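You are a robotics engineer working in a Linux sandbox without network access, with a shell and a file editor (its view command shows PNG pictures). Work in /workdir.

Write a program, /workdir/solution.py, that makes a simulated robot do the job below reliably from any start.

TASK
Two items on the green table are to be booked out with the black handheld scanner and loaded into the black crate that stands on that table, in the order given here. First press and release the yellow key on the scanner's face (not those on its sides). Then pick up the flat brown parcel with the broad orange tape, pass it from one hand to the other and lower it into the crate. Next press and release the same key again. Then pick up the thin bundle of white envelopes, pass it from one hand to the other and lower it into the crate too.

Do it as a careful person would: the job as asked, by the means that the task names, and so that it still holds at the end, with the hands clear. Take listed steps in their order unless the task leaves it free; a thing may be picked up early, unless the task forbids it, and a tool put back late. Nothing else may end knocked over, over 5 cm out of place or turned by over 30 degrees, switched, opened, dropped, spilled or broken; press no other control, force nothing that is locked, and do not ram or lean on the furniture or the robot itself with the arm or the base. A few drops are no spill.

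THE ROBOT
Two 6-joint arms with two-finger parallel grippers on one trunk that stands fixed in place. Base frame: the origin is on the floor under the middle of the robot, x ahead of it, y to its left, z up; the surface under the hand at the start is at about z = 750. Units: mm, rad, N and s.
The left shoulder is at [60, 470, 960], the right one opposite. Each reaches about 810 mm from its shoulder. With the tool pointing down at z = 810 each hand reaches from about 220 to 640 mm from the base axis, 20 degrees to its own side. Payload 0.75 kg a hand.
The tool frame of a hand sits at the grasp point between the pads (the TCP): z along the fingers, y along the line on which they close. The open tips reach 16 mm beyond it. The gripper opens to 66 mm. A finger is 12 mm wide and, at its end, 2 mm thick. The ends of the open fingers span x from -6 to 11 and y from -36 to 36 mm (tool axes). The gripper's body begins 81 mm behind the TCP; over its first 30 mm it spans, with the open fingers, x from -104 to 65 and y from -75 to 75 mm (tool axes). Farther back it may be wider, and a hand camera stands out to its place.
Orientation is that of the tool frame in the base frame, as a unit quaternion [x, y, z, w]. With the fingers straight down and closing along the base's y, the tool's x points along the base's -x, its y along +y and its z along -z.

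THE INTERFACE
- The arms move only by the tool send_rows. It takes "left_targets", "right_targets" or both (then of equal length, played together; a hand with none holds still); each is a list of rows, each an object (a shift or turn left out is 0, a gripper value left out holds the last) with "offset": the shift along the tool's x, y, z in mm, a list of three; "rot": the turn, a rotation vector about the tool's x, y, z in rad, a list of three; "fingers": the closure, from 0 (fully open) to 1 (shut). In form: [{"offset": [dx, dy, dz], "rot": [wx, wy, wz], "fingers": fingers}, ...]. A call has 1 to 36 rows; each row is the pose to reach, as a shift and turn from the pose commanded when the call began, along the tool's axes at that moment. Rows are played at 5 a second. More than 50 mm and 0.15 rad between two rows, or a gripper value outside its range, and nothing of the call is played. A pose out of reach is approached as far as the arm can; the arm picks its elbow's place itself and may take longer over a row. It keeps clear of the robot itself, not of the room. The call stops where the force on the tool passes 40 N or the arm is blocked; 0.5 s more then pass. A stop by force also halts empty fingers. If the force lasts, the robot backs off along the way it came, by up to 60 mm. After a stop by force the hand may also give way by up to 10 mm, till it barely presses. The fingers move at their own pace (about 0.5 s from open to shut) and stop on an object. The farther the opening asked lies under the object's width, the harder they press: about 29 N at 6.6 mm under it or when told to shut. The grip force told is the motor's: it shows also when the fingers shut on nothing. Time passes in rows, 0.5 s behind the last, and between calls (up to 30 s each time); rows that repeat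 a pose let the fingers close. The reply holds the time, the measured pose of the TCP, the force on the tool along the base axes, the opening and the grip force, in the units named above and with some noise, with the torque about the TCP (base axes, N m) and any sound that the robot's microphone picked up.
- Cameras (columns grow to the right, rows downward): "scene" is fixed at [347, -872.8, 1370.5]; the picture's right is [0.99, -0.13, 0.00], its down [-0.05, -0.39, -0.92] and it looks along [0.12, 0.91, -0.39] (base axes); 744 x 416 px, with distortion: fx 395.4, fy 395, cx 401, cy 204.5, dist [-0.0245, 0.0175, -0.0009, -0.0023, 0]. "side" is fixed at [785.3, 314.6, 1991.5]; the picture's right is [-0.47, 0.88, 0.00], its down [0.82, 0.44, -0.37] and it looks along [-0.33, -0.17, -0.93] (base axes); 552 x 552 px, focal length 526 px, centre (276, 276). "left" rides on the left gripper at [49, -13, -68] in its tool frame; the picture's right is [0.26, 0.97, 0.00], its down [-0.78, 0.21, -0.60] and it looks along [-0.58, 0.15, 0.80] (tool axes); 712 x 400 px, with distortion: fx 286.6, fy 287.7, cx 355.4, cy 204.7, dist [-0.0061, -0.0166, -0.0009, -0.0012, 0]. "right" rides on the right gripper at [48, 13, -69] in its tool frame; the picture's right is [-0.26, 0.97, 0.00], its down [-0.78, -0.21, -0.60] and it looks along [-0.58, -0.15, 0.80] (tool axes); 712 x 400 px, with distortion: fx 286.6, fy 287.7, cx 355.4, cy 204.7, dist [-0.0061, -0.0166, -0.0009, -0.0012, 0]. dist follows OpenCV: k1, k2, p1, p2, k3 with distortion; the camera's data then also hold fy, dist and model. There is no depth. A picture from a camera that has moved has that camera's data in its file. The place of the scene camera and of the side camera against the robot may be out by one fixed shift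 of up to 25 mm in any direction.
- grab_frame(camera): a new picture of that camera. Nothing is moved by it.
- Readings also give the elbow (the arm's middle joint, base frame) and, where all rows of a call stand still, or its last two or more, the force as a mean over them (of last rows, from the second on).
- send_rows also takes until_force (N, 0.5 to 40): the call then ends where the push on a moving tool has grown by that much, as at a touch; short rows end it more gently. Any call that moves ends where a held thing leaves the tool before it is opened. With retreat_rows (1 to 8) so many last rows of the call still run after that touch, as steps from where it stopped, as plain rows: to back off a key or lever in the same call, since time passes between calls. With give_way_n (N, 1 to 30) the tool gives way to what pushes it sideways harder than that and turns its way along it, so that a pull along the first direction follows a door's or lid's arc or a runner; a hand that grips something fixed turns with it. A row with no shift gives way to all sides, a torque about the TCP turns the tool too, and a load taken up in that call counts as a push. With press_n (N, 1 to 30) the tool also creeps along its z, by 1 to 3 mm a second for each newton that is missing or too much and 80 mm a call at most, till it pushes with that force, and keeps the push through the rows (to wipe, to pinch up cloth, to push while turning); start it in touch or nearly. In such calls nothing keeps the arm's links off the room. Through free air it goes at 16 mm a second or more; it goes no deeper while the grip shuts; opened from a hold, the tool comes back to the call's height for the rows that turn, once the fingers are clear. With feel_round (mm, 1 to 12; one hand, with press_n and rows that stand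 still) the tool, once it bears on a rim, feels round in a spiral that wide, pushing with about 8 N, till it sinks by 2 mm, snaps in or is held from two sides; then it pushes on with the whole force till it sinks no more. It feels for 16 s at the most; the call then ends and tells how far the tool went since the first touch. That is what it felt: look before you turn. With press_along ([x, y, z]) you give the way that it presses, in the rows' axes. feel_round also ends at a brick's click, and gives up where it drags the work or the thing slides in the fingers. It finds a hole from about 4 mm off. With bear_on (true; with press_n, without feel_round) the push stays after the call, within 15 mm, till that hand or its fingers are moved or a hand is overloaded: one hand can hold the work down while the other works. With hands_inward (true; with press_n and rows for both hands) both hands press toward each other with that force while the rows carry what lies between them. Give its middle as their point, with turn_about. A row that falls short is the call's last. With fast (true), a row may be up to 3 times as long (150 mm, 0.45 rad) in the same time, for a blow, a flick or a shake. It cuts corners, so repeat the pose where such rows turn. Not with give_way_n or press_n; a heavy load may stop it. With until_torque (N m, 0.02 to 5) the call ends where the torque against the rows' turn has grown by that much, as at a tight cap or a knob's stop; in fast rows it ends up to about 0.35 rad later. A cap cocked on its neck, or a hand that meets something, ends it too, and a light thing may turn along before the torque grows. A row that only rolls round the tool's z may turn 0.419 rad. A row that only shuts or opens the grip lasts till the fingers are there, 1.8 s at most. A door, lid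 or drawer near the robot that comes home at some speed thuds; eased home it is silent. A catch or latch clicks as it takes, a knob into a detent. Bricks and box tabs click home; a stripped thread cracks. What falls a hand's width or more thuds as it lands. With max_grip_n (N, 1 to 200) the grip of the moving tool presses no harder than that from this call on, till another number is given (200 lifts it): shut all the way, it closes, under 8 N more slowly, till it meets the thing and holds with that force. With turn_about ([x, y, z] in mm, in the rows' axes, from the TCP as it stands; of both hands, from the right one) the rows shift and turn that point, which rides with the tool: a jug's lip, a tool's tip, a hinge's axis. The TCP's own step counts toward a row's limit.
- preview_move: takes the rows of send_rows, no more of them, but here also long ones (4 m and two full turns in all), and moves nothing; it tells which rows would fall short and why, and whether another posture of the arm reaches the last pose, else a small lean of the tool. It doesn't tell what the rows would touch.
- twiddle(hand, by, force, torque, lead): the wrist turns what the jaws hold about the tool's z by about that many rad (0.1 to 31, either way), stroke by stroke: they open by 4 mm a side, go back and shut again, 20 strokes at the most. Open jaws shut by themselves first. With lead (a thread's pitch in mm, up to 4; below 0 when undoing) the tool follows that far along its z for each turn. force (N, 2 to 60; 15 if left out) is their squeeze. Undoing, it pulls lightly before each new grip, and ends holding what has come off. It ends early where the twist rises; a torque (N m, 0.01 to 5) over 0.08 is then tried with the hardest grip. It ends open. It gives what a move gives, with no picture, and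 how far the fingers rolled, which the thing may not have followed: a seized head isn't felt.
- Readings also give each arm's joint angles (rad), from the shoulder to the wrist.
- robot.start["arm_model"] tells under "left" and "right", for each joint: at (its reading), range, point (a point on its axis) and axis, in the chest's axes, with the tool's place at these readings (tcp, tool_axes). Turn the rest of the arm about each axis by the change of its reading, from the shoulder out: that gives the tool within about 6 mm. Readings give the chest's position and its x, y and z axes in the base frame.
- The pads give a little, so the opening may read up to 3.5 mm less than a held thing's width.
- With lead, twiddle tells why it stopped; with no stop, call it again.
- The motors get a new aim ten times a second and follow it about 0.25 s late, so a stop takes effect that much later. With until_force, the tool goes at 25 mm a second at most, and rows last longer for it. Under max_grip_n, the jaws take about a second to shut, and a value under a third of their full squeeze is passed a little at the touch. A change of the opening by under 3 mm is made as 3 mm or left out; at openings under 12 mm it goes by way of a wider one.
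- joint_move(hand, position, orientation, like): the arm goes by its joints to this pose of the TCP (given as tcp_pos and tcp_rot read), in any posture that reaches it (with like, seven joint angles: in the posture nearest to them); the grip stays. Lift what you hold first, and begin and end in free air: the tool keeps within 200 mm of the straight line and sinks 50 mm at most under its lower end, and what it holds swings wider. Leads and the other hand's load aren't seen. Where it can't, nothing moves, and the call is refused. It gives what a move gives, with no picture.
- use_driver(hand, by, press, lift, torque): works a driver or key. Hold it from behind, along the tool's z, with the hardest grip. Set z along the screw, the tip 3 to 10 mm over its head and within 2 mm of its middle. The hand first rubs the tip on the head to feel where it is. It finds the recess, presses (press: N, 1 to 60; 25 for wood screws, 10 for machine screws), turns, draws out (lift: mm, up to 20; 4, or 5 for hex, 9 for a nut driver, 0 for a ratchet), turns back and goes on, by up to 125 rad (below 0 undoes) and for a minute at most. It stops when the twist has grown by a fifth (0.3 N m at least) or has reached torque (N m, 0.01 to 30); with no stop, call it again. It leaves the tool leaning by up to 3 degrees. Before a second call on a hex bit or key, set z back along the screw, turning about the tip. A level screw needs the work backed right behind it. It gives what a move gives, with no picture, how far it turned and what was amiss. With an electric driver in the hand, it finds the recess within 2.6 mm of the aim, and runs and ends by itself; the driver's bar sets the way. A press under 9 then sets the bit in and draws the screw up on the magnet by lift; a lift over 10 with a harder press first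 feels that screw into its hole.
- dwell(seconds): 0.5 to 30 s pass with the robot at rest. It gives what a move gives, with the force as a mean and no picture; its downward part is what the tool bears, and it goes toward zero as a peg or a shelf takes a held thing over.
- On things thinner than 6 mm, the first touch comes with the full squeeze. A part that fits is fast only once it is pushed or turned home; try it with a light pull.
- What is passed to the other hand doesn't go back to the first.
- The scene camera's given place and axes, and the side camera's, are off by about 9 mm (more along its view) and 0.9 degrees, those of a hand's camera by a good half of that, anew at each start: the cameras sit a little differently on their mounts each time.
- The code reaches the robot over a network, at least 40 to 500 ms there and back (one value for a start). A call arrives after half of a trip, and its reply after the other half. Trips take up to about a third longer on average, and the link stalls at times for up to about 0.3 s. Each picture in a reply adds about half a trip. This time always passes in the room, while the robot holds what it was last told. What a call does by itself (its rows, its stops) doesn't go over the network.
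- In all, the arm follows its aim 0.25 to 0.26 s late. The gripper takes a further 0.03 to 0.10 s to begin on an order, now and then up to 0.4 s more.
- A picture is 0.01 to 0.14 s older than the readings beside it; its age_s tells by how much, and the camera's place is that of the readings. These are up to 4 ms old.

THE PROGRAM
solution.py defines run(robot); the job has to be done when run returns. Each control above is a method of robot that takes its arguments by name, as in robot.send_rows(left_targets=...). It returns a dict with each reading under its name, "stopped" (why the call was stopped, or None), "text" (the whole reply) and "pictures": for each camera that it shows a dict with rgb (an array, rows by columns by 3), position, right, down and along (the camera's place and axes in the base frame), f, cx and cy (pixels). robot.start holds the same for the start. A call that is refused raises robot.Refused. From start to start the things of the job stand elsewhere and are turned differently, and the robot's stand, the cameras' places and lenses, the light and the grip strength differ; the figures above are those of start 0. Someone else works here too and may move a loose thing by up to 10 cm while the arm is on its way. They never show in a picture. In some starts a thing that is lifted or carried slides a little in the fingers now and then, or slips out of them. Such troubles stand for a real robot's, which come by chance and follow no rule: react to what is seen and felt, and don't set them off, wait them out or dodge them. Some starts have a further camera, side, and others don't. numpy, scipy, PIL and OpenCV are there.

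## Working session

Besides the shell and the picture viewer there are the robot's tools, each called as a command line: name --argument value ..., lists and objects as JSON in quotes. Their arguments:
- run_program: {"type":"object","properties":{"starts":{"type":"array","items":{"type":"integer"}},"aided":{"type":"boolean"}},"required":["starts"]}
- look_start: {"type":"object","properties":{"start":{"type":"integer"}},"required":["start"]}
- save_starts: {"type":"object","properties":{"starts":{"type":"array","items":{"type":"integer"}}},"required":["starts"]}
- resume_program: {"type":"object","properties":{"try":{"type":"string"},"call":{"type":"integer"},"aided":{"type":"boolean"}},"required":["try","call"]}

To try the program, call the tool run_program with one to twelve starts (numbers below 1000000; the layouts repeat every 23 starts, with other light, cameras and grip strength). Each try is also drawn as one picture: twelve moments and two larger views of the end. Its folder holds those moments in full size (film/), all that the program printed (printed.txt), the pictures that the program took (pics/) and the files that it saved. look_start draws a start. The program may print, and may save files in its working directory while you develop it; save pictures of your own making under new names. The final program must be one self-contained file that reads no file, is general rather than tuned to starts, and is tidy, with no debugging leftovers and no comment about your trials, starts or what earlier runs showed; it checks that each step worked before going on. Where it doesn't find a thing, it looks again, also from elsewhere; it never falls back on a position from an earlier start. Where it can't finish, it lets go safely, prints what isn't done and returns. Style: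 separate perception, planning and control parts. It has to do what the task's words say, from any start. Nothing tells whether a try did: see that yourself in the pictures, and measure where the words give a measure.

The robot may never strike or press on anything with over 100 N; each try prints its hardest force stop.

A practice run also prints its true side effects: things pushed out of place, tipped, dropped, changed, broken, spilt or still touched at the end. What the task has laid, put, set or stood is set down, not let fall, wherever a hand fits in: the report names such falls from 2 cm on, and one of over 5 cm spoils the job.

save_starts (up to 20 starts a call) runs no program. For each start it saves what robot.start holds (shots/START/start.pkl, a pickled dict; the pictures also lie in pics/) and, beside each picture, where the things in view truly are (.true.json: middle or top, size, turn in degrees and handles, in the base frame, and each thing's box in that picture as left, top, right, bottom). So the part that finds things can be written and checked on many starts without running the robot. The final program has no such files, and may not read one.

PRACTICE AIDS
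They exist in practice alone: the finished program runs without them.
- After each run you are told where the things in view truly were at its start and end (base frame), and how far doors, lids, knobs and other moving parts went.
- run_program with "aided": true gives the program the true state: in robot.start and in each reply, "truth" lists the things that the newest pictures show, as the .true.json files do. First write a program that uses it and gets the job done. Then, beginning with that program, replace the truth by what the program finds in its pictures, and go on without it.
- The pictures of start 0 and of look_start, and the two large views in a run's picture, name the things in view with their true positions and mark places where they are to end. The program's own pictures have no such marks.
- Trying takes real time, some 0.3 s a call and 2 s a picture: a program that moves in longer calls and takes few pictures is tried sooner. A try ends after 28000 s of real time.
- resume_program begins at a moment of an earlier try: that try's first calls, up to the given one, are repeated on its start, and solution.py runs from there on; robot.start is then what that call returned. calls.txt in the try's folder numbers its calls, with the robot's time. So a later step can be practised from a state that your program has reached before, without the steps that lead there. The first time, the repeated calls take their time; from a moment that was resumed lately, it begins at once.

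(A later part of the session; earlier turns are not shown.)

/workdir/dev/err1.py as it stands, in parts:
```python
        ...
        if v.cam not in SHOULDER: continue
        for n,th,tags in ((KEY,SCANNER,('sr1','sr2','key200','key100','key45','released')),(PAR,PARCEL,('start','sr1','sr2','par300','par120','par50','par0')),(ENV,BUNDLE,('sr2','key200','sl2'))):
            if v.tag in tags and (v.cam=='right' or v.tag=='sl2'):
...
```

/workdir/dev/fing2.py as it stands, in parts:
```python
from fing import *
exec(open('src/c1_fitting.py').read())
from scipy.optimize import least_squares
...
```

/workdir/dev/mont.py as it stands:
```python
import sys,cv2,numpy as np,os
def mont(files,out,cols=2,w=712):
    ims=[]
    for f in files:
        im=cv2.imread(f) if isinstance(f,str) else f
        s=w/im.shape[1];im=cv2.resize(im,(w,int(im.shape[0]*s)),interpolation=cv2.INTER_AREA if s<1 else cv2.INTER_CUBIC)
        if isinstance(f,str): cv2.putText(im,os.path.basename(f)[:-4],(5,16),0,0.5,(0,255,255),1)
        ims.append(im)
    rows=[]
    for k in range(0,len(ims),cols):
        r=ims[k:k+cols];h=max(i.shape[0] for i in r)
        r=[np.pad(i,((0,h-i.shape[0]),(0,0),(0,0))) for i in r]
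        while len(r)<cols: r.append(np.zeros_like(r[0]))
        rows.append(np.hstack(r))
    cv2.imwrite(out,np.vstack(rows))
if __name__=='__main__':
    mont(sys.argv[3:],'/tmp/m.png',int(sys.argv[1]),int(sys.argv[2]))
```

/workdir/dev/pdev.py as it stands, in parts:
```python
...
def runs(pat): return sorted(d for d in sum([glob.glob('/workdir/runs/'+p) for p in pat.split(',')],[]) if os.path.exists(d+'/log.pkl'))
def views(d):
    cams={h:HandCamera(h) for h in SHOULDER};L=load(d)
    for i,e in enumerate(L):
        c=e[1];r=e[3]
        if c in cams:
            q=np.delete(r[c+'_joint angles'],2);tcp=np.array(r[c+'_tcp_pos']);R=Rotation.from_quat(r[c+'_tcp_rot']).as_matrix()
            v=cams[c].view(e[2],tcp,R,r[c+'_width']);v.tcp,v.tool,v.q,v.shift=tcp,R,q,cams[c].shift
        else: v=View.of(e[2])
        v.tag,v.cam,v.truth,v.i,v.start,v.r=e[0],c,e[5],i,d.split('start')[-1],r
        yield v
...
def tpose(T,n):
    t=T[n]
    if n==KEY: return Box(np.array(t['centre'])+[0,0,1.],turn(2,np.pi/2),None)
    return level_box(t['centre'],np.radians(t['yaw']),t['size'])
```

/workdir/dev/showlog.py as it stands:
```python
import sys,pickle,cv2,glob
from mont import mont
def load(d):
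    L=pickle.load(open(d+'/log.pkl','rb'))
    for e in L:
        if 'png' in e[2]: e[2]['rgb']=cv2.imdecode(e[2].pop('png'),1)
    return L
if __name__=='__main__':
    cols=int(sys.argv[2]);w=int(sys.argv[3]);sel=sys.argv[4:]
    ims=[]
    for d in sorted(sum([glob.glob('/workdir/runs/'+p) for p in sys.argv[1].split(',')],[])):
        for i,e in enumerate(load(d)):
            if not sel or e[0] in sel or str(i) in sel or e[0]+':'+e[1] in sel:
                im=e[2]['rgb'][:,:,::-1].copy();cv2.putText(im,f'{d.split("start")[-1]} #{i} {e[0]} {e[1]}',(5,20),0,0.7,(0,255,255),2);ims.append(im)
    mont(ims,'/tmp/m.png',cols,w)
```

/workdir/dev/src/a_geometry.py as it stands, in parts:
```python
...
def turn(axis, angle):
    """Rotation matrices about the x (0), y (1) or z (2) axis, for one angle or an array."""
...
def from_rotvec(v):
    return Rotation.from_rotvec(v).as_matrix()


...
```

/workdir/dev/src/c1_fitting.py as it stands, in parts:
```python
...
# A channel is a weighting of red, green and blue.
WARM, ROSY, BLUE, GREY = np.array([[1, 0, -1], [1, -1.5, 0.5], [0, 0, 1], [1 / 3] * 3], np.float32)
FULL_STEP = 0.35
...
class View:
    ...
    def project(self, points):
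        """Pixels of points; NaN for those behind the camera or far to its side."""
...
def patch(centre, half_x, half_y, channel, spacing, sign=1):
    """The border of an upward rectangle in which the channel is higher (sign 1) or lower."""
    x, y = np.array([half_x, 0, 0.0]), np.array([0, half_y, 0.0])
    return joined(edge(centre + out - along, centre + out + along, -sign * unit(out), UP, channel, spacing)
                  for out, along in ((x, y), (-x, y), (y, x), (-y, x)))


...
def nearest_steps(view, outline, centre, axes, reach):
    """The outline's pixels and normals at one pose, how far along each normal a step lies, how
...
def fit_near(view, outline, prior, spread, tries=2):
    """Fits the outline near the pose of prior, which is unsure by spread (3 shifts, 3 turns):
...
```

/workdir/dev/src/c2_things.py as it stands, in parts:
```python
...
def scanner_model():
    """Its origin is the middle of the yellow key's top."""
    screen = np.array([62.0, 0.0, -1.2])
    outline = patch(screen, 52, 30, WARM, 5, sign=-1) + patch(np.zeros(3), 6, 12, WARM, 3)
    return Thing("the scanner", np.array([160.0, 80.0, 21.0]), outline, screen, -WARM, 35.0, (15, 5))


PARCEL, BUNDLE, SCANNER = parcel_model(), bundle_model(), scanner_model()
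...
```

```bash
cd /workdir/runs; sed "s/, 'stops so far': '[^']*'//; s/{'stops so far': '[^']*'}//" 015_start1/printed.txt | grep -v ' pic ' | sed -n '1,22p;28,110p' | cut -c1-190
```

```text
[1] 3.7 find_crate send_ r p=[219.2, -179.9, 1329.9] F=[-4.2, -9.3, -18.5] w=65.9 
      FIT search_crate upper  sup 0.98 seen 0.75 [554.2 368.5 877.5] yaw 85 up [1.  1.4] err [-18.8  -9.5 -23.5]
      CRATE [562.  379.6 901. ] 84.9 err [-11.    1.6] -0.1
[3] 11.2 find_crate send_ r p=[458.0, -214.6, 1266.8] F=[-1.0, 0.2, 5.4] w=65.9 
      FIT search_crate upper  sup 0.97 seen 0.82 [558.9 373.  888.8] yaw 85 up [ 2.4 -0.1] err [-14.1  -5.  -12.2]
      CRATE [574.5 372.2 901. ] 85.4 err [ 1.5 -5.8] 0.4
[5] 20.5 find_crate send_ l p=[286.2, 337.0, 1419.4] F=[1.9, 0.3, -10.6] w=65.9 
      FIT search_crate upper  sup 0.87 seen 0.87 [571.6 383.5 903.6] yaw 83 up [ 0.6 -1.6] err [-1.4  5.5  2.6]
      CRATE [576.7 369.3 901. ] 82.9 err [ 3.7 -8.7] -2.1
[7] 32.3 find_crate send_ l p=[292.8, 461.8, 1361.2] F=[6.7, 0.1, 17.7] w=65.9 
[8] 35.5 find_crate send_ l p=[279.6, 502.0, 1346.7] F=[6.8, -1.0, 17.1] w=65.9 
      FIT search_crate upper  sup 0.96 seen 0.71 [561.8 368.  890.1] yaw 83 up [ 1.3 -0.3] err [-11.2 -10.  -10.9]
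      CRATE [572.2 365.4 901. ] 82.6 err [ -0.8 -12.6] -2.4
[10] 46.5 find.s send_ r p=[299.5, -169.0, 1162.1] F=[-9.5, -12.7, -12.7] w=65.9 
      FIT search front  sup 0.94 seen 0.99 [ 392.3 -104.7  788.5] yaw 90 up [-1.   0.2] err [-17.7 -15.7  18.5]
[12] 49.3 press_key send_ r p=[367.6, -105.7, 956.8] F=[1.8, 3.1, 6.5] w=65.9 
      FIT fit_near front  sup 0.87 seen 0.93 [ 402.8 -100.1  780. ] yaw 89 up [-1.4  1.4] d [10.5  4.6 -8.5] err [ -7.2 -11.1  10. ]
[14] 51.0 press_key send_ r p=[388.9, -100.8, 868.5] F=[3.0, 3.7, 5.2] w=0.0 
      FIT fit_near front  sup 0.89 seen 0.97 [407.5 -98.5 775.8] yaw 89 up [-0.9  1.3] d [ 4.7  1.6 -4.2] err [-2.5 -9.5  5.8]
[16] 53.0 press_key send_ r p=[414.7, -98.5, 819.9] F=[-15.0, -15.0, 3.0] w=0.0 
      FIT fit_near front  sup 0.87 seen 0.74 [410.4 -96.7 774. ] yaw 88 up [0.1 0.8] d [ 2.9  1.8 -1.8] err [ 0.4 -7.7  4. ]
[18] 54.4 press_key send_ r p=[418.2, -96.8, 805.1] F=[-11.9, -11.7, 2.7] w=0.0 
      FIT search orange sup 0.94 seen 0.99 [ 323.8 -309.6  888. ] yaw -90 up [2.8 0.5] err [-6.2 -9.6 -2. ]
      PLAN pick dip 0.0 [-2.8 -2.8 18.3 10.4 18.4 -0.8]
[26] 66.8 pick_up.p send_ r p=[320.8, -371.7, 1172.2] F=[12.7, -3.2, 7.0] w=65.7 
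[27] 68.8 pick_up.p send_ r p=[313.2, -462.5, 1001.6] F=[3.1, -1.5, 5.6] w=65.7 
      FIT fit_near orange sup 0.70 seen 0.96 [ 338.3 -294.5  908.3] yaw -90 up [ 0.8 -2.9] d [14.5 15.1 20.3] err [ 8.3  5.5 18.3]
[29] 71.1 pick_up.p send_ r p=[338.5, -433.7, 904.2] F=[-10.3, 4.5, 6.1] w=65.7 
      FIT fit_near orange sup 0.71 seen 0.80 [ 343.1 -302.5  906.4] yaw -91 up [ 0.5 -2.7] d [ 4.8 -8.  -1.9] err [13.1 -2.5 16.4]
[31] 73.3 pick_up.p send_ r p=[345.0, -377.0, 904.2] F=[10.7, -5.6, -11.5] w=65.7 
[32] 74.6 pick_up.p send_ r p=[344.6, -376.1, 904.5] F=[9.6, -4.2, -6.3] w=30.2 
      moved orange-taped [330.0, -300.0, 890.0] -> [330.0, -299.0, 892.0] -90.0 3 [872.0, 913.0]
[33] 76.2 pick_up.p send_ r p=[336.5, -379.0, 954.0] F=[12.7, -3.8, -12.7] w=30.2 
      moved orange-taped [330.0, -299.0, 892.0] -> [323.0, -302.0, 942.0] -90.0 3 [920.0, 963.0]
[35] 78.5 pick_up.p send_ r p=[327.4, -380.1, 1176.8] F=[0.0, 1.5, -10.7] w=30.2 
      moved orange-taped [323.0, -302.0, 942.0] -> [323.0, -302.0, 1167.0] -92.0 3 [1147.0, 1188.0]
[36] 81.6 hand_over.p send_ r p=[340.8, -74.0, 1229.9] F=[-12.0, -10.2, -8.0] w=30.2 
      moved orange-taped [323.0, -302.0, 1167.0] -> [336.0, 4.0, 1220.0] -92.0 5 [1195.0, 1244.0]
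[38] 88.3 hand_over.p send_ l p=[321.5, 174.9, 1338.6] F=[2.0, 0.6, 8.5] w=65.9 
      moved orange-taped [336.0, 4.0, 1220.0] -> [336.0, 5.0, 1222.0] -92.0 5 [1197.0, 1246.0]
      FIT fit_near orange sup 0.71 seen 0.83 [ 333.2    5.1 1222.9] yaw 86 up [-2.1  4.7] d [-7.7  5.4 -6.2] err [-2.8  0.1  0.9]
[40] 90.0 hand_over.p send_ l p=[334.6, 163.5, 1267.3] F=[1.8, -0.8, 6.1] w=65.9 
      FIT fit_near orange sup 0.72 seen 0.94 [ 334.4    7.1 1228.6] yaw 86 up [-1.8  4.8] d [1.2 2.  5.6] err [-1.6  2.1  6.6]
[42] 91.7 hand_over.p send_ l p=[342.6, 144.6, 1220.1] F=[1.3, 0.1, 6.4] w=65.9 
      FIT fit_near orange sup 0.71 seen 0.89 [ 336.4    3.8 1228.7] yaw 86 up [-2.9  4.9] d [ 2.  -3.3  0.1] err [ 0.4 -1.2  6.7]
[44] 94.1 hand_over.p send_ l p=[340.9, 76.4, 1225.4] F=[-12.2, 9.1, -4.8] w=65.9 
[46] 95.6 hand_over.p send_ l p=[341.9, 75.8, 1226.1] F=[-12.3, 11.9, -1.9] w=29.8 
      moved orange-taped [336.0, 6.0, 1222.0] -> [337.0, 5.0, 1225.0] -92.0 3 [1204.0, 1247.0]
[47] 96.8 hand_over.p send_ r p=[340.7, -72.0, 1233.7] F=[-7.9, -4.8, -1.8] w=65.7 
[48] 98.1 hand_over.p send_ r p=[339.7, -131.3, 1232.2] F=[13.6, 9.0, 4.9] w=65.7 
[49] 99.7 hand_over.p send_ r p=[338.0, -192.0, 1304.2] F=[-12.1, -3.1, -12.3] w=65.7 
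[52] 103.7 hand_over.p send_ r p=[259.3, -338.3, 1201.6] F=[0.9, -0.4, -9.3] w=65.7 
      PLAN down rest [544.  340.3 771.5] -87 touch [544.7 326.5 909.1] finish [541.3 402.  875.5] q [ 0.6  4.8 13.6  6.4 12.9 -0.7]
[53] 107.4 set_down.p send_ l p=[516.0, 357.0, 1183.0] F=[-17.6, -3.6, -13.1] w=30.0 
      moved orange-taped [337.0, 4.0, 1225.0] -> [543.0, 309.0, 1140.0] -61.0 37 [1064.0, 1216.0]
[55] 110.0 set_down.p send_ l p=[546.0, 327.8, 957.8] F=[4.2, 0.3, 5.1] w=30.0 
      moved orange-taped [543.0, 309.0, 1140.0] -> [550.0, 291.0, 898.0] -83.0 57 [803.0, 993.0]
[57] 111.3 set_down.p send_ l p=[546.8, 326.8, 938.1] F=[4.7, 0.7, 5.5] w=30.0 
      moved orange-taped [550.0, 290.0, 898.0] -> [550.0, 290.0, 878.0] -83.0 57 [783.0, 973.0]
[58] 114.2 set_down.p send_ l p=[550.1, 327.6, 910.2] F=[-3.6, 0.3, -1.6] w=30.0 {'stopped': 'stopped in row 12 (left hand): the force on the tool changed by as much as was asked; the comman
      moved orange-taped [550.0, 290.0, 878.0] -> [553.0, 290.0, 851.0] -84.0 57 [756.0, 945.0]
[60] 115.5 set_down.p send_ l p=[549.5, 328.8, 909.4] F=[-4.9, 0.3, -2.3] w=65.9 
      moved orange-taped [553.0, 290.0, 851.0] -> [553.0, 299.0, 844.0] -85.0 50 [756.0, 932.0]
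[61] 117.9 set_down.p send_ l p=[548.4, 403.7, 884.6] F=[4.7, -1.5, 5.6] w=65.9 
      moved orange-taped [553.0, 299.0, 844.0] -> [553.0, 330.0, 772.0] -86.0 0 [756.0, 787.0]
[63] 120.1 set_down.p send_ l p=[545.2, 409.2, 949.8] F=[-1.0, -0.9, -9.8] w=65.9 
[64] 122.6 set_down.p send_ l p=[512.6, 359.6, 1189.1] F=[3.1, -1.1, -6.3] w=65.9 
[66] 127.7 set_down.p send_ l p=[276.5, 339.6, 1416.0] F=[2.6, 1.1, -12.5] w=65.9 
      FIT search orange sup 0.66 seen 0.68 [537.6 339.8 795.1] yaw -89 up [-0.1  0.3] err [-15.4   9.8  23.1]
[68] 131.1 find.s send_ r p=[302.4, -168.7, 1156.2] F=[-11.0, -14.7, -13.9] w=65.7 
      FIT search front  sup 0.91 seen 0.99 [ 391.4 -103.9  792.4] yaw 90 up [-1.   0.5] err [-18.6 -14.9  22.4]
[70] 133.8 press_key send_ r p=[366.1, -105.0, 954.1] F=[2.6, 4.3, 6.9] w=65.7 
      FIT fit_near front  sup 0.87 seen 0.90 [402.9 -99.1 779.9] yaw 89 up [-1.   1.5] d [ 11.5   4.8 -12.5] err [ -7.1 -10.1   9.9]
[72] 135.3 press_key send_ r p=[388.8, -101.0, 861.5] F=[3.0, 4.5, 5.3] w=0.0 
      FIT fit_near front  sup 0.89 seen 0.93 [407.6 -97.2 776. ] yaw 89 up [-0.7  1.5] d [ 4.8  2.  -3.9] err [-2.4 -8.2  6. ]
[74] 137.1 press_key send_ r p=[413.0, -98.7, 812.5] F=[-14.7, -15.2, 2.5] w=0.0 
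      FIT fit_near front  sup 0.83 seen 0.70 [410.2 -95.7 773.5] yaw 88 up [0.5 0.7] d [ 2.6  1.4 -2.5] err [ 0.2 -6.7  3.5]
[76] 138.2 press_key send_ r p=[413.6, -97.4, 795.1] F=[-8.8, -9.8, 4.0] w=0.0 
[77] 139.3 press_key send_ r p=[414.2, -97.3, 787.3] F=[4.0, 5.0, 1.6] w=0.0 {'stopped': 'stopped in row 2 (right hand): the force on the tool passed its limit at 40 N (the readings are from
      moved front scan k [410.0, -89.0, 770.0] -> [411.0, -85.0, 769.0] None None None
      moved handheld sca [410.0, -30.0, 760.0] -> [410.0, -26.0, 760.0] 1.0 0 [750.0, 771.0]
      moved left scan ke [373.0, -18.0, 760.0] -> [373.0, -15.0, 760.0] None None None
[78] 140.5 press_key send_ r p=[417.6, -93.7, 846.0] F=[-2.7, -2.4, -8.2] w=0.0 {'heard': 'click'}
[80] 141.7 press_key send_ r p=[386.9, -94.6, 951.3] F=[-0.4, -2.5, -8.0] w=65.9 
[81] 143.5 press_key send_ r p=[302.4, -169.3, 1165.0] F=[-0.8, -2.1, -10.3] w=65.9 
[82] 144.2 find.e send_ r p=[300.5, -170.6, 1168.9] F=[9.6, 11.2, 7.4] w=65.9 
      FIT search bundle sup 0.87 seen 0.79 [604.4 -76.9 832. ] yaw 0 up [-1.7  0.2] err [-11.6  -6.9 -16. ]
[84] 148.2 find.e send_ r p=[251.5, -338.5, 1166.8] F=[9.3, 7.1, 11.6] w=65.9 
      FIT search bundle sup 0.44 seen 0.38 [389.5 137.6 844.6] yaw -8 up [0.1 0.5] err [-226.5  207.6   -3.4]
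[86] 152.4 find.e send_ r p=[231.7, -92.4, 1157.9] F=[-9.9, -20.5, -17.2] w=65.9 
      FIT search bundle sup 0.88 seen 0.99 [612.4 -81.3 834.2] yaw 0 up [0.9 0.4] err [ -3.6 -11.3 -13.8]
      PLAN pick dip 25.0 [ 11.4   3.1  11.1  21.7 -12.8  -3.6]
[88] 159.4 pick_up.e send_ r p=[260.4, 119.9, 1349.6] F=[2.2, 1.4, 4.4] w=65.9 
[89] 160.9 pick_up.e joint r p=[375.8, 72.5, 1338.8] F=[0.7, 3.1, 3.0] w=65.9 
[90] 164.1 pick_up.e send_ r p=[415.8, -62.2, 1165.7] F=[-4.1, -9.1, -3.2] w=65.9 
[91] 166.4 pick_up.e send_ r p=[445.4, -66.0, 944.8] F=[0.1, 4.8, 5.0] w=65.9 
      FIT fit_near bundle sup 0.96 seen 0.74 [628.7 -68.6 835.3] yaw 0 up [2.4 0.1] d [16.3 12.7  1.1] err [ 12.7   1.4 -12.7]
[93] 168.4 pick_up.e send_ r p=[482.3, -69.2, 866.4] F=[-10.8, -14.0, 5.5] w=65.9 
      FIT fit_near bundle sup 0.93 seen 0.47 [632.4 -68.5 838. ] yaw -1 up [ 2.4 -0.4] d [3.6 0.1 2.7] err [ 16.4   1.5 -10. ]
[95] 170.7 pick_up.e send_ r p=[542.8, -67.2, 838.3] F=[-12.3, -15.2, 5.4] w=65.9 
[96] 171.9 pick_up.e send_ r p=[546.4, -66.6, 843.1] F=[-9.0, -10.2, 6.0] w=30.8 
Not done: the right hand does not hold the envelopes
```

```bash
cd /workdir/runs; cat > /workdir/dev/pr.sh <<'E'
#!/bin/bash
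# pr.sh run [grep pattern]
sed "s/, 'stops so far': '[^']*'//; s/{'stops so far': '[^']*'}//; s/ send_ / /; s/stopped in row/row/; s/the force on the tool changed by as much as was asked[^']*/TOUCH/" /workdir/runs/$1/printed.txt | grep -v '\] pic ' | grep -E "${2:-.}" | cut -c1-${3:-170}
E
chmod +x /workdir/dev/pr.sh; /workdir/dev/pr.sh 015_start1 | sed -n '22,28p'; /workdir/dev/pr.sh 015_start2 | sed -n '1,48p'; cd ../dev; python showlog.py 015_start1 3 600 33 34 38 39 40; cp /tmp/m.png /tmp/m1.png; python showlog.py 015_start2 3 600 11 12 20 21 22 23 24; python - <<'E'
import cv2,numpy as np
cv2.imwrite('/tmp/m.png',np.vstack([cv2.imread('/tmp/m1.png'),cv2.imread('/tmp/m.png')]))
E
```

```text
[18] 54.4 press_key r p=[418.2, -96.8, 805.1] F=[-11.9, -11.7, 2.7] w=0.0 
[19] 55.7 press_key r p=[417.7, -97.7, 787.6] F=[3.6, 3.6, 6.4] w=0.0 
[20] 56.9 press_key r p=[417.4, -96.4, 839.4] F=[-1.2, -4.1, -8.2] w=0.0 {'heard': 'click, click, click, click'}
[22] 58.1 press_key r p=[385.5, -95.9, 943.9] F=[-1.7, -1.8, -7.9] w=65.7 
[23] 60.1 press_key r p=[297.8, -167.3, 1162.9] F=[0.8, -1.6, -9.8] w=65.7 
[24] 60.9 find.p r p=[300.1, -169.8, 1161.5] F=[11.0, 15.2, 14.8] w=65.7 
      FIT search orange sup 0.94 seen 0.99 [ 323.8 -309.6  888. ] yaw -90 up [2.8 0.5] err [-6.2 -9.6 -2. ]
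[1] 3.7 find_crate r p=[219.3, -180.4, 1330.1] F=[-4.9, -7.6, -14.4] w=66.0 
      FIT search_crate upper  sup 0.97 seen 0.63 [539.9 206.9 890.7] yaw 17 up [-0.9  1.4] err [ 19.9 -15.1 -10.3]
      CRATE [533.1 217.7 901. ] 17.4 err [13.1 -4.3] -0.6
[3] 11.6 find_crate r p=[456.6, -214.8, 1267.6] F=[-1.5, 0.5, 5.5] w=66.0 
      FIT search_crate upper  sup 0.85 seen 0.79 [522.2 206.8 885. ] yaw 18 up [-0.3  2. ] err [  2.2 -15.2 -16. ]
      CRATE [520.2 220.2 901. ] 18.3 err [ 0.2 -1.8] 0.3
[5] 21.4 find_crate l p=[284.6, 336.6, 1420.3] F=[1.7, 2.4, -6.3] w=66.0 
      FIT search_crate upper  sup 0.88 seen 0.84 [523.4 240.3 880. ] yaw 20 up [ 0.8 -2. ] err [  3.4  18.3 -21. ]
      CRATE [530.8 221.5 901. ] 19.6 err [10.8 -0.5] 1.6
[7] 33.4 find_crate l p=[290.9, 462.0, 1362.5] F=[5.8, -1.9, 12.8] w=66.0 
[8] 36.5 find_crate l p=[278.8, 502.3, 1346.5] F=[6.0, 2.3, 12.1] w=66.0 
      FIT search_crate upper  sup 0.95 seen 0.68 [523.7 246.9 880.5] yaw 20 up [ 1.5 -1.7] err [  3.7  24.9 -20.5]
      CRATE [536.  233.5 901. ] 19.7 err [16.  11.5] 1.7
[10] 47.8 find.s r p=[298.8, -169.0, 1164.0] F=[-9.5, -14.8, -14.1] w=66.0 
      FIT search front  sup 0.93 seen 0.99 [ 462.1 -208.   790.9] yaw 92 up [-1.2 -0.3] err [  2.1 -19.   20.9]
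[12] 51.1 press_key r p=[435.4, -208.4, 959.6] F=[0.9, 1.0, 5.7] w=66.0 
      FIT fit_near front  sup 0.94 seen 0.99 [ 460.4 -201.4  776.5] yaw 91 up [-3.2  2.9] d [ -1.7   6.6 -14.5] err [  0.4 -12.4   6.5]
[14] 53.2 press_key r p=[446.7, -205.1, 866.5] F=[1.3, 2.1, 5.6] w=0.0 
      FIT fit_near front  sup 1.00 seen 0.99 [ 459.7 -196.1  773.4] yaw 91 up [-2.6  3.2] d [-0.8  5.3 -3.1] err [-0.3 -7.1  3.4]
[16] 55.5 press_key r p=[468.6, -195.8, 819.8] F=[-13.0, -8.1, 4.1] w=0.0 
      FIT fit_near front  sup 0.97 seen 0.82 [ 459.7 -192.6  771.7] yaw 91 up [-2.1  3.6] d [ 0.1  3.5 -1.7] err [-0.3 -3.6  1.7]
[18] 57.2 press_key r p=[464.9, -192.7, 803.1] F=[-1.9, -1.8, 4.6] w=0.0 
[19] 58.8 press_key r p=[465.8, -191.9, 786.4] F=[2.5, 1.5, 6.1] w=0.0 
[20] 60.1 press_key r p=[467.8, -190.4, 836.5] F=[-0.7, 0.3, -8.5] w=0.0 
[22] 61.7 press_key r p=[435.8, -191.6, 943.5] F=[1.4, 0.1, -7.6] w=65.6 
[23] 63.8 press_key r p=[296.6, -167.0, 1163.4] F=[-7.8, -11.6, -12.2] w=65.6 
[24] 64.8 find.p r p=[299.7, -171.7, 1159.7] F=[0.8, 2.4, 4.9] w=65.6 
      FIT search orange sup 0.86 seen 0.81 [ 389.1 -414.4  899.5] yaw 90 up [-0.2  1.5] err [  9.1 -14.4   9.5]
      PLAN pick dip 0.0 [-3.5 -0.9 16.4 10.2 18.8 -1.7]
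[26] 71.2 pick_up.p r p=[370.5, -411.0, 1170.9] F=[12.8, -6.4, 5.9] w=65.6 
[27] 73.6 pick_up.p r p=[373.2, -565.5, 1018.8] F=[-10.1, 10.5, -1.8] w=65.6 
      FIT fit_near orange sup 0.86 seen 0.88 [ 369.4 -395.4  885.5] yaw 92 up [2.8 1.4] d [-19.7  19.  -14. ] err [-10.6   4.6  -4.5]
[29] 76.5 pick_up.p r p=[377.7, -533.4, 891.5] F=[-9.9, 7.8, 5.5] w=65.6 
      FIT fit_near orange sup 0.61 seen 0.91 [ 373.  -394.9  888.8] yaw 92 up [1.2 1.7] d [3.5 0.5 3.3] err [-7.   5.1 -1.2]
[31] 79.2 pick_up.p r p=[379.3, -468.0, 893.6] F=[9.9, -7.9, -9.9] w=65.6 
[32] 80.7 pick_up.p r p=[378.9, -466.9, 893.6] F=[5.4, -4.5, -4.5] w=29.8 
[33] 82.4 pick_up.p r p=[371.1, -467.6, 943.3] F=[8.5, -4.0, -11.4] w=29.8 
      moved orange-taped [380.0, -399.0, 891.0] -> [372.0, -400.0, 942.0] -90.0 1 [924.0, 960.0]
[35] 85.3 pick_up.p r p=[361.5, -391.5, 1180.2] F=[1.1, -3.0, -8.4] w=29.8 
      moved orange-taped [371.0, -400.0, 943.0] -> [360.0, -324.0, 1185.0] -90.0 1 [1168.0, 1203.0]
[36] 88.7 hand_over.p r p=[339.3, -73.1, 1231.4] F=[-0.1, -2.5, -7.5] w=29.8 
      moved orange-taped [360.0, -324.0, 1185.0] -> [342.0, -4.0, 1239.0] -92.0 0 [1223.0, 1256.0]
[38] 95.7 hand_over.p l p=[320.6, 175.4, 1337.2] F=[1.9, 1.4, 6.4] w=66.0 
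      moved orange-taped [342.0, -4.0, 1239.0] -> [342.0, -3.0, 1242.0] -92.0 1 [1225.0, 1259.0]
      FIT fit_near orange sup 0.76 seen 0.94 [ 341.4   -3.5 1220.6] yaw 87 up [-0.6 -3.5] d [ 1.8 -4.1 -9.4] err [ -0.6  -0.5 -21.4]
[40] 97.8 hand_over.p l p=[340.1, 146.3, 1285.3] F=[1.9, 1.6, 6.0] w=66.0 
      FIT fit_near orange sup 0.67 seen 0.84 [ 334.3   -6.4 1224.5] yaw 86 up [-0.6 -4.1] d [-7.2 -2.9  3.9] err [ -6.7  -3.4 -18.5]
[42] 99.8 hand_over.p l p=[341.6, 131.6, 1236.3] F=[1.6, 2.0, 5.5] w=66.0 
```

View /tmp/m.png

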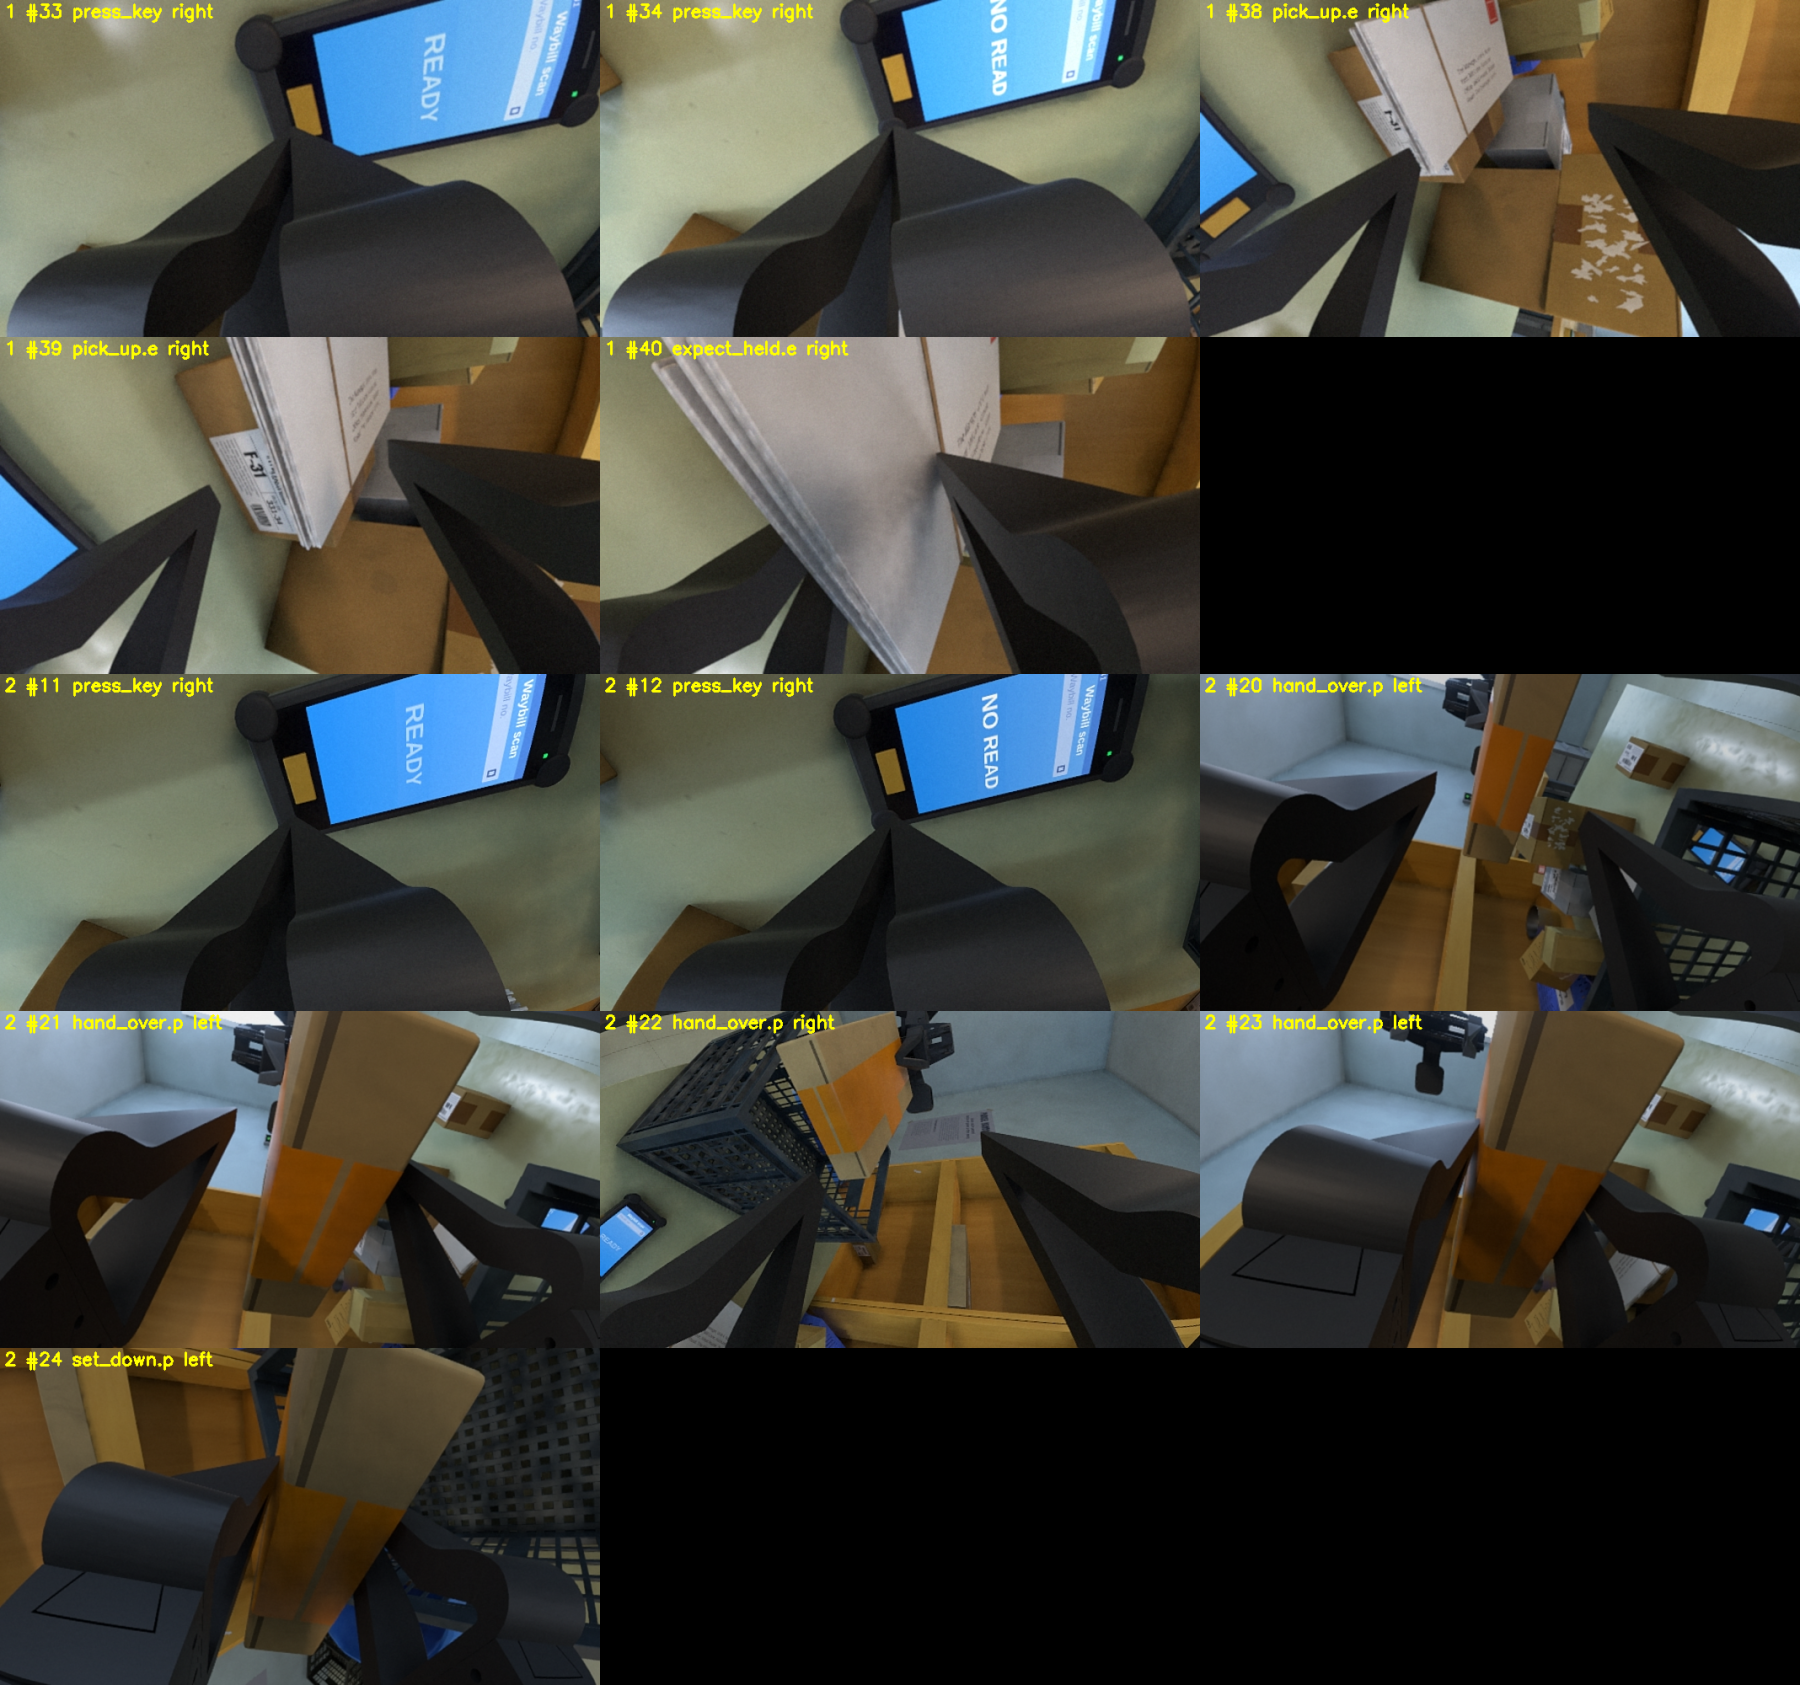

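```bash
cd /workdir/runs; ls 015_start1 015_start1/film | head -30; grep -nE '^ *(5[78]|7[678])\b' 015_start1/calls.txt | cut -c1-400; cd ../dev; python - <<'E'
from showlog import load
L=load('/workdir/runs/015_start1')
for e in L:
    if e[3].get('stopped'): print(e[3]['stopped'])
print({k:v for k,v in L[-1][3].items()})
E
```

```text
015_start1:
calls.txt
film
film.png
log.pkl
pics
printed.txt
solution.py

015_start1/film:
00_0s.png
01_21s.png
02_46s.png
03_58s.png
04_73s.png
05_88s.png
06_94s.png
07_107s.png
08_123s.png
09_138s.png
10_159s.png
11_172s.png
57:57 111.3 s send_rows
58:58 114.2 s send_rows
76:76 138.2 s send_rows
77:77 139.3 s send_rows
78:78 140.5 s send_rows
stopped in row 12 (left hand): the force on the tool changed by as much as was asked; the commanded pose now lies on the row's line, as far along as the tool got
{'stopped': None, 'clock': 171.9, 'left_tcp_pos': [273.8, 340.7, 1418.7], 'left_tcp_rot': [-0.584, 0.632, -0.5, 0.097], 'left_wrist_force': [0.2, 0.6, -0.5], 'left_mean force': [-0.01, 0.08, 0.3], 'left_ft_torque': [0.0, 0.02, 0.01], 'left_width': 65.9, 'left_gripper_force': 0.0, 'left_joint angles': [0.34, -0.445, 0.0, 0.976, 0.257, 1.56, 1.977], 'left_elbow': [-11.1, 495.2, 1256.1], 'right_tcp_pos': [546.4, -66.6, 843.1], 'right_tcp_rot': [0.613, 0.594, 0.369, 0.369], 'right_wrist_force': [-9.0, -10.2, 6.0], 'right_mean force': [-9.65, -11.48, 6.18], 'right_ft_torque': [0.21, -0.91, 0.09], 'right_width': 30.8, 'right_gripper_force': 23.0, 'right_joint angles': [0.922, 0.864, 0.0, 1.332, 1.656, -0.803, 0.447], 'right_elbow': [221.1, -257.9, 1109.9], "right joints allow a turn about the tool's z of": [2.618, -3.491], 'chest position': [-0.3, -0.1, 959.9], 'chest axes': [[1.0, 0.0, 0.0002], [0.0, 1.0, 0.0], [-0.0002, 0.0, 1.0]], 'stops so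 far': '1, the hardest at 40 N'}
```

View /workdir/runs/015_start2/film.png

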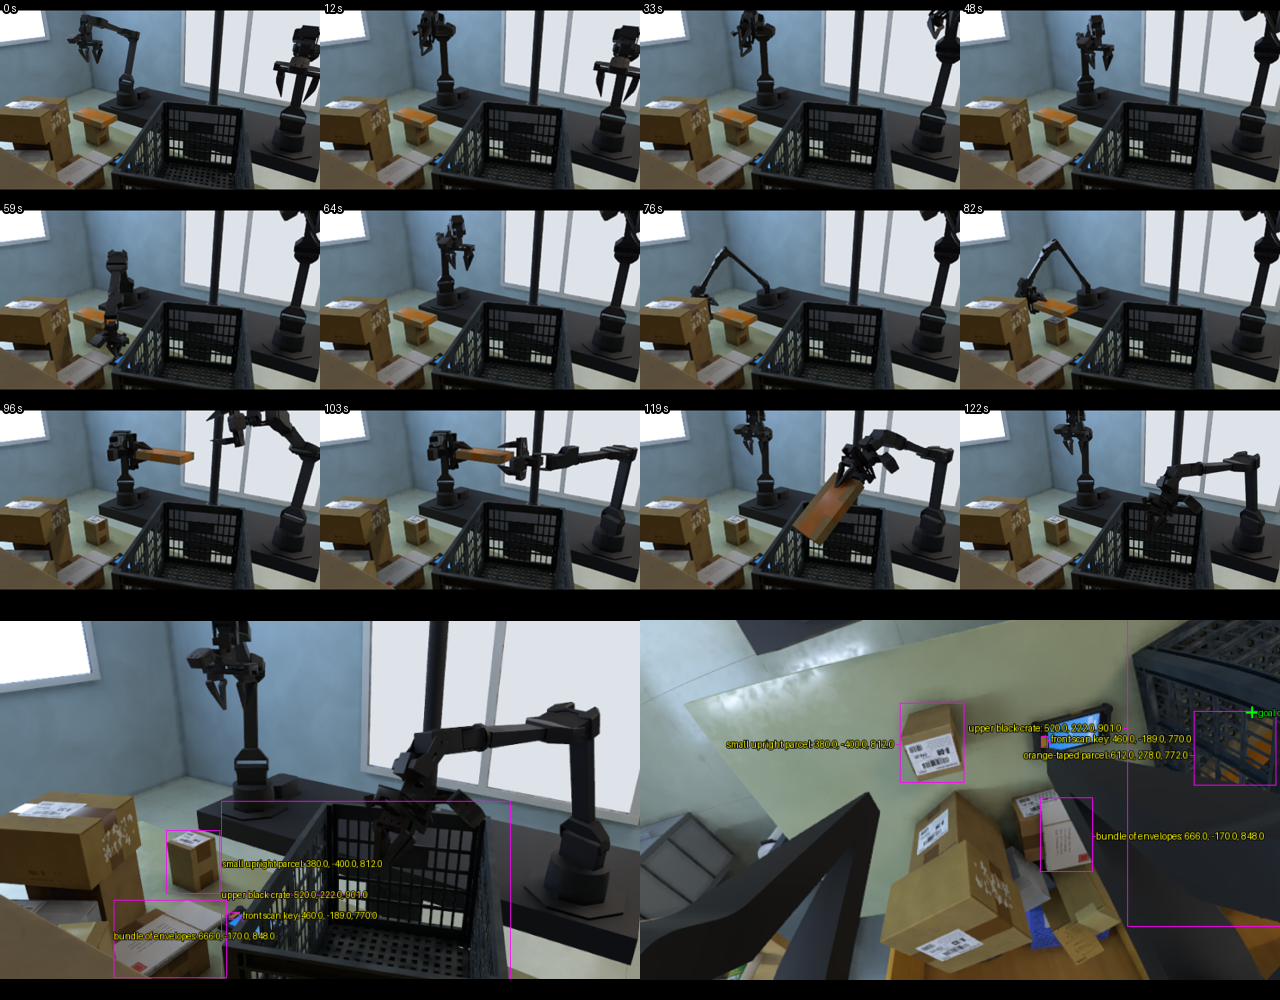

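```bash
cd /workdir/dev; sed -i "s/v.tag,v.cam,v.truth,v.i,v.start,v.r=/v.fits=e[6] if len(e)>6 else []\n        v.tag,v.cam,v.truth,v.i,v.start,v.r=/" pdev.py; cat > scal.py <<'E'
from pdev import *
from scipy.optimize import least_squares
np.set_printoptions(precision=2)
groups=[]
for d in runs('014_*,015_*'):
    g=[]
    for v in views(d):
        if v.cam=='right' and v.tag in('sr2','key200','key100','key45','released','find.s','press_key'):
            f=fit_near(v,SCANNER.outline,tpose(v.truth,KEY),[12,12,12,.05,.05,.05])
            px,n,dist,full,l=nearest_steps(v,SCANNER.outline,f.centre,f.axes,3);ok=(full>.5)&(l>0)
            if f.support>.7 and len(g)<5: g.append((v,ok,px+dist[:,None]*n,n))
    groups.append(g);print(d,len(g))
def model(p):
    o=patch(np.array([62.,0,-1.2]),52,30,WARM,5,sign=-1);k=patch(np.zeros(3),6,12,WARM,3)
    a=(o.points-[62,0,-1.2])*[p[0]/52,p[1]/30,1]+[p[2],0,p[3]];return np.vstack([a,k.points*[p[4]/6,p[5]/12,1]]),np.r_[np.full(len(a),p[6]),np.full(len(k.points),p[7])]
def res(x):
    P,b=model(x);out=[]
    for j,g in enumerate(groups):
        y=x[8+7*j:15+7*j];c=tpose(g[0][0].truth,KEY).centre+y[:3];R=turn(2,np.pi/2+y[6])
        for v,ok,px,n in g:
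            W=c+P@R.T;W=v.tcp+(W-v.tcp)@from_rotvec(y[3:6]).T
            out.append((((v.project(W)-px)*n).sum(-1)+b)[ok])
        out.append([y[6]*30])
    return np.concatenate(out)
x0=np.r_[52,30,62,-1.2,6,12,0,0,np.zeros(7*len(groups))]
r=least_squares(res,x0,loss='soft_l1',f_scale=1.,x_scale=np.r_[np.ones(8),np.tile([1,1,1,.005,.005,.005,.005],len(groups))]);print(r.x[:8],np.median(abs(r.fun)))
for y in r.x[8:].reshape(-1,7): print(y[:3],np.degrees(y[3:]))
E
python scal.py
```

```text
/workdir/runs/014_start1 5
/workdir/runs/014_start4 5
/workdir/runs/015_start1 5
/workdir/runs/015_start2 5
[51.   29.63 61.49 -0.6   5.35 12.25  2.25 -1.18] 0.451520674430534
[ 2.92 -8.01  1.14] [ 0.08  2.35 -1.19  0.31]
[ 1.31 -3.5   1.3 ] [-0.09  2.   -3.04  1.38]
[ 2.79 -7.4   1.27] [-0.12  2.39 -1.45  0.46]
[-0.93  0.16  0.53] [-3.48 -1.25  1.87 -0.63]
```

```bash
cd /workdir/dev; python - <<'E'
s=open('src/c1_fitting.py').read()
s=s.replace("WARM, ROSY, BLUE, GREY = np.array([[1, 0, -1], [1, -1.5, 0.5], [0, 0, 1], [1 / 3] * 3], np.float32)","RED, _, BLUE = np.eye(3, dtype=np.float32)\nWARM, ROSY, GREY = np.array([[1, 0, -1], [1, -1.5, 0.5], [1 / 3] * 3], np.float32)")
open('src/c1_fitting.py','w').write(s)
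s=open('src/c2_things.py').read()
s=s.replace("patch(screen, 52, 30, WARM, 5, sign=-1) + patch(np.zeros(3), 6, 12, WARM, 3)","patch(screen, 52, 30, BLUE, 5) + patch(np.zeros(3), 6, 12, RED, 3)")
open('src/c2_things.py','w').write(s)
E
python scal.py
```

```text
/workdir/runs/014_start1 5
/workdir/runs/014_start4 5
/workdir/runs/015_start1 5
/workdir/runs/015_start2 5
[50.68 29.27 60.66 -0.35  5.52 12.04 -0.44 -0.15] 0.35261190855061847
[ 2.75 -7.21  1.26] [ 0.03  2.33 -1.22  0.43]
[ 0.86 -2.95  1.6 ] [-0.05  1.91 -3.3   1.62]
[ 2.64 -6.57  1.44] [-0.24  2.36 -1.34  0.38]
[-1.28 -0.95  1.05] [-3.05 -1.28  1.6  -0.11]
```

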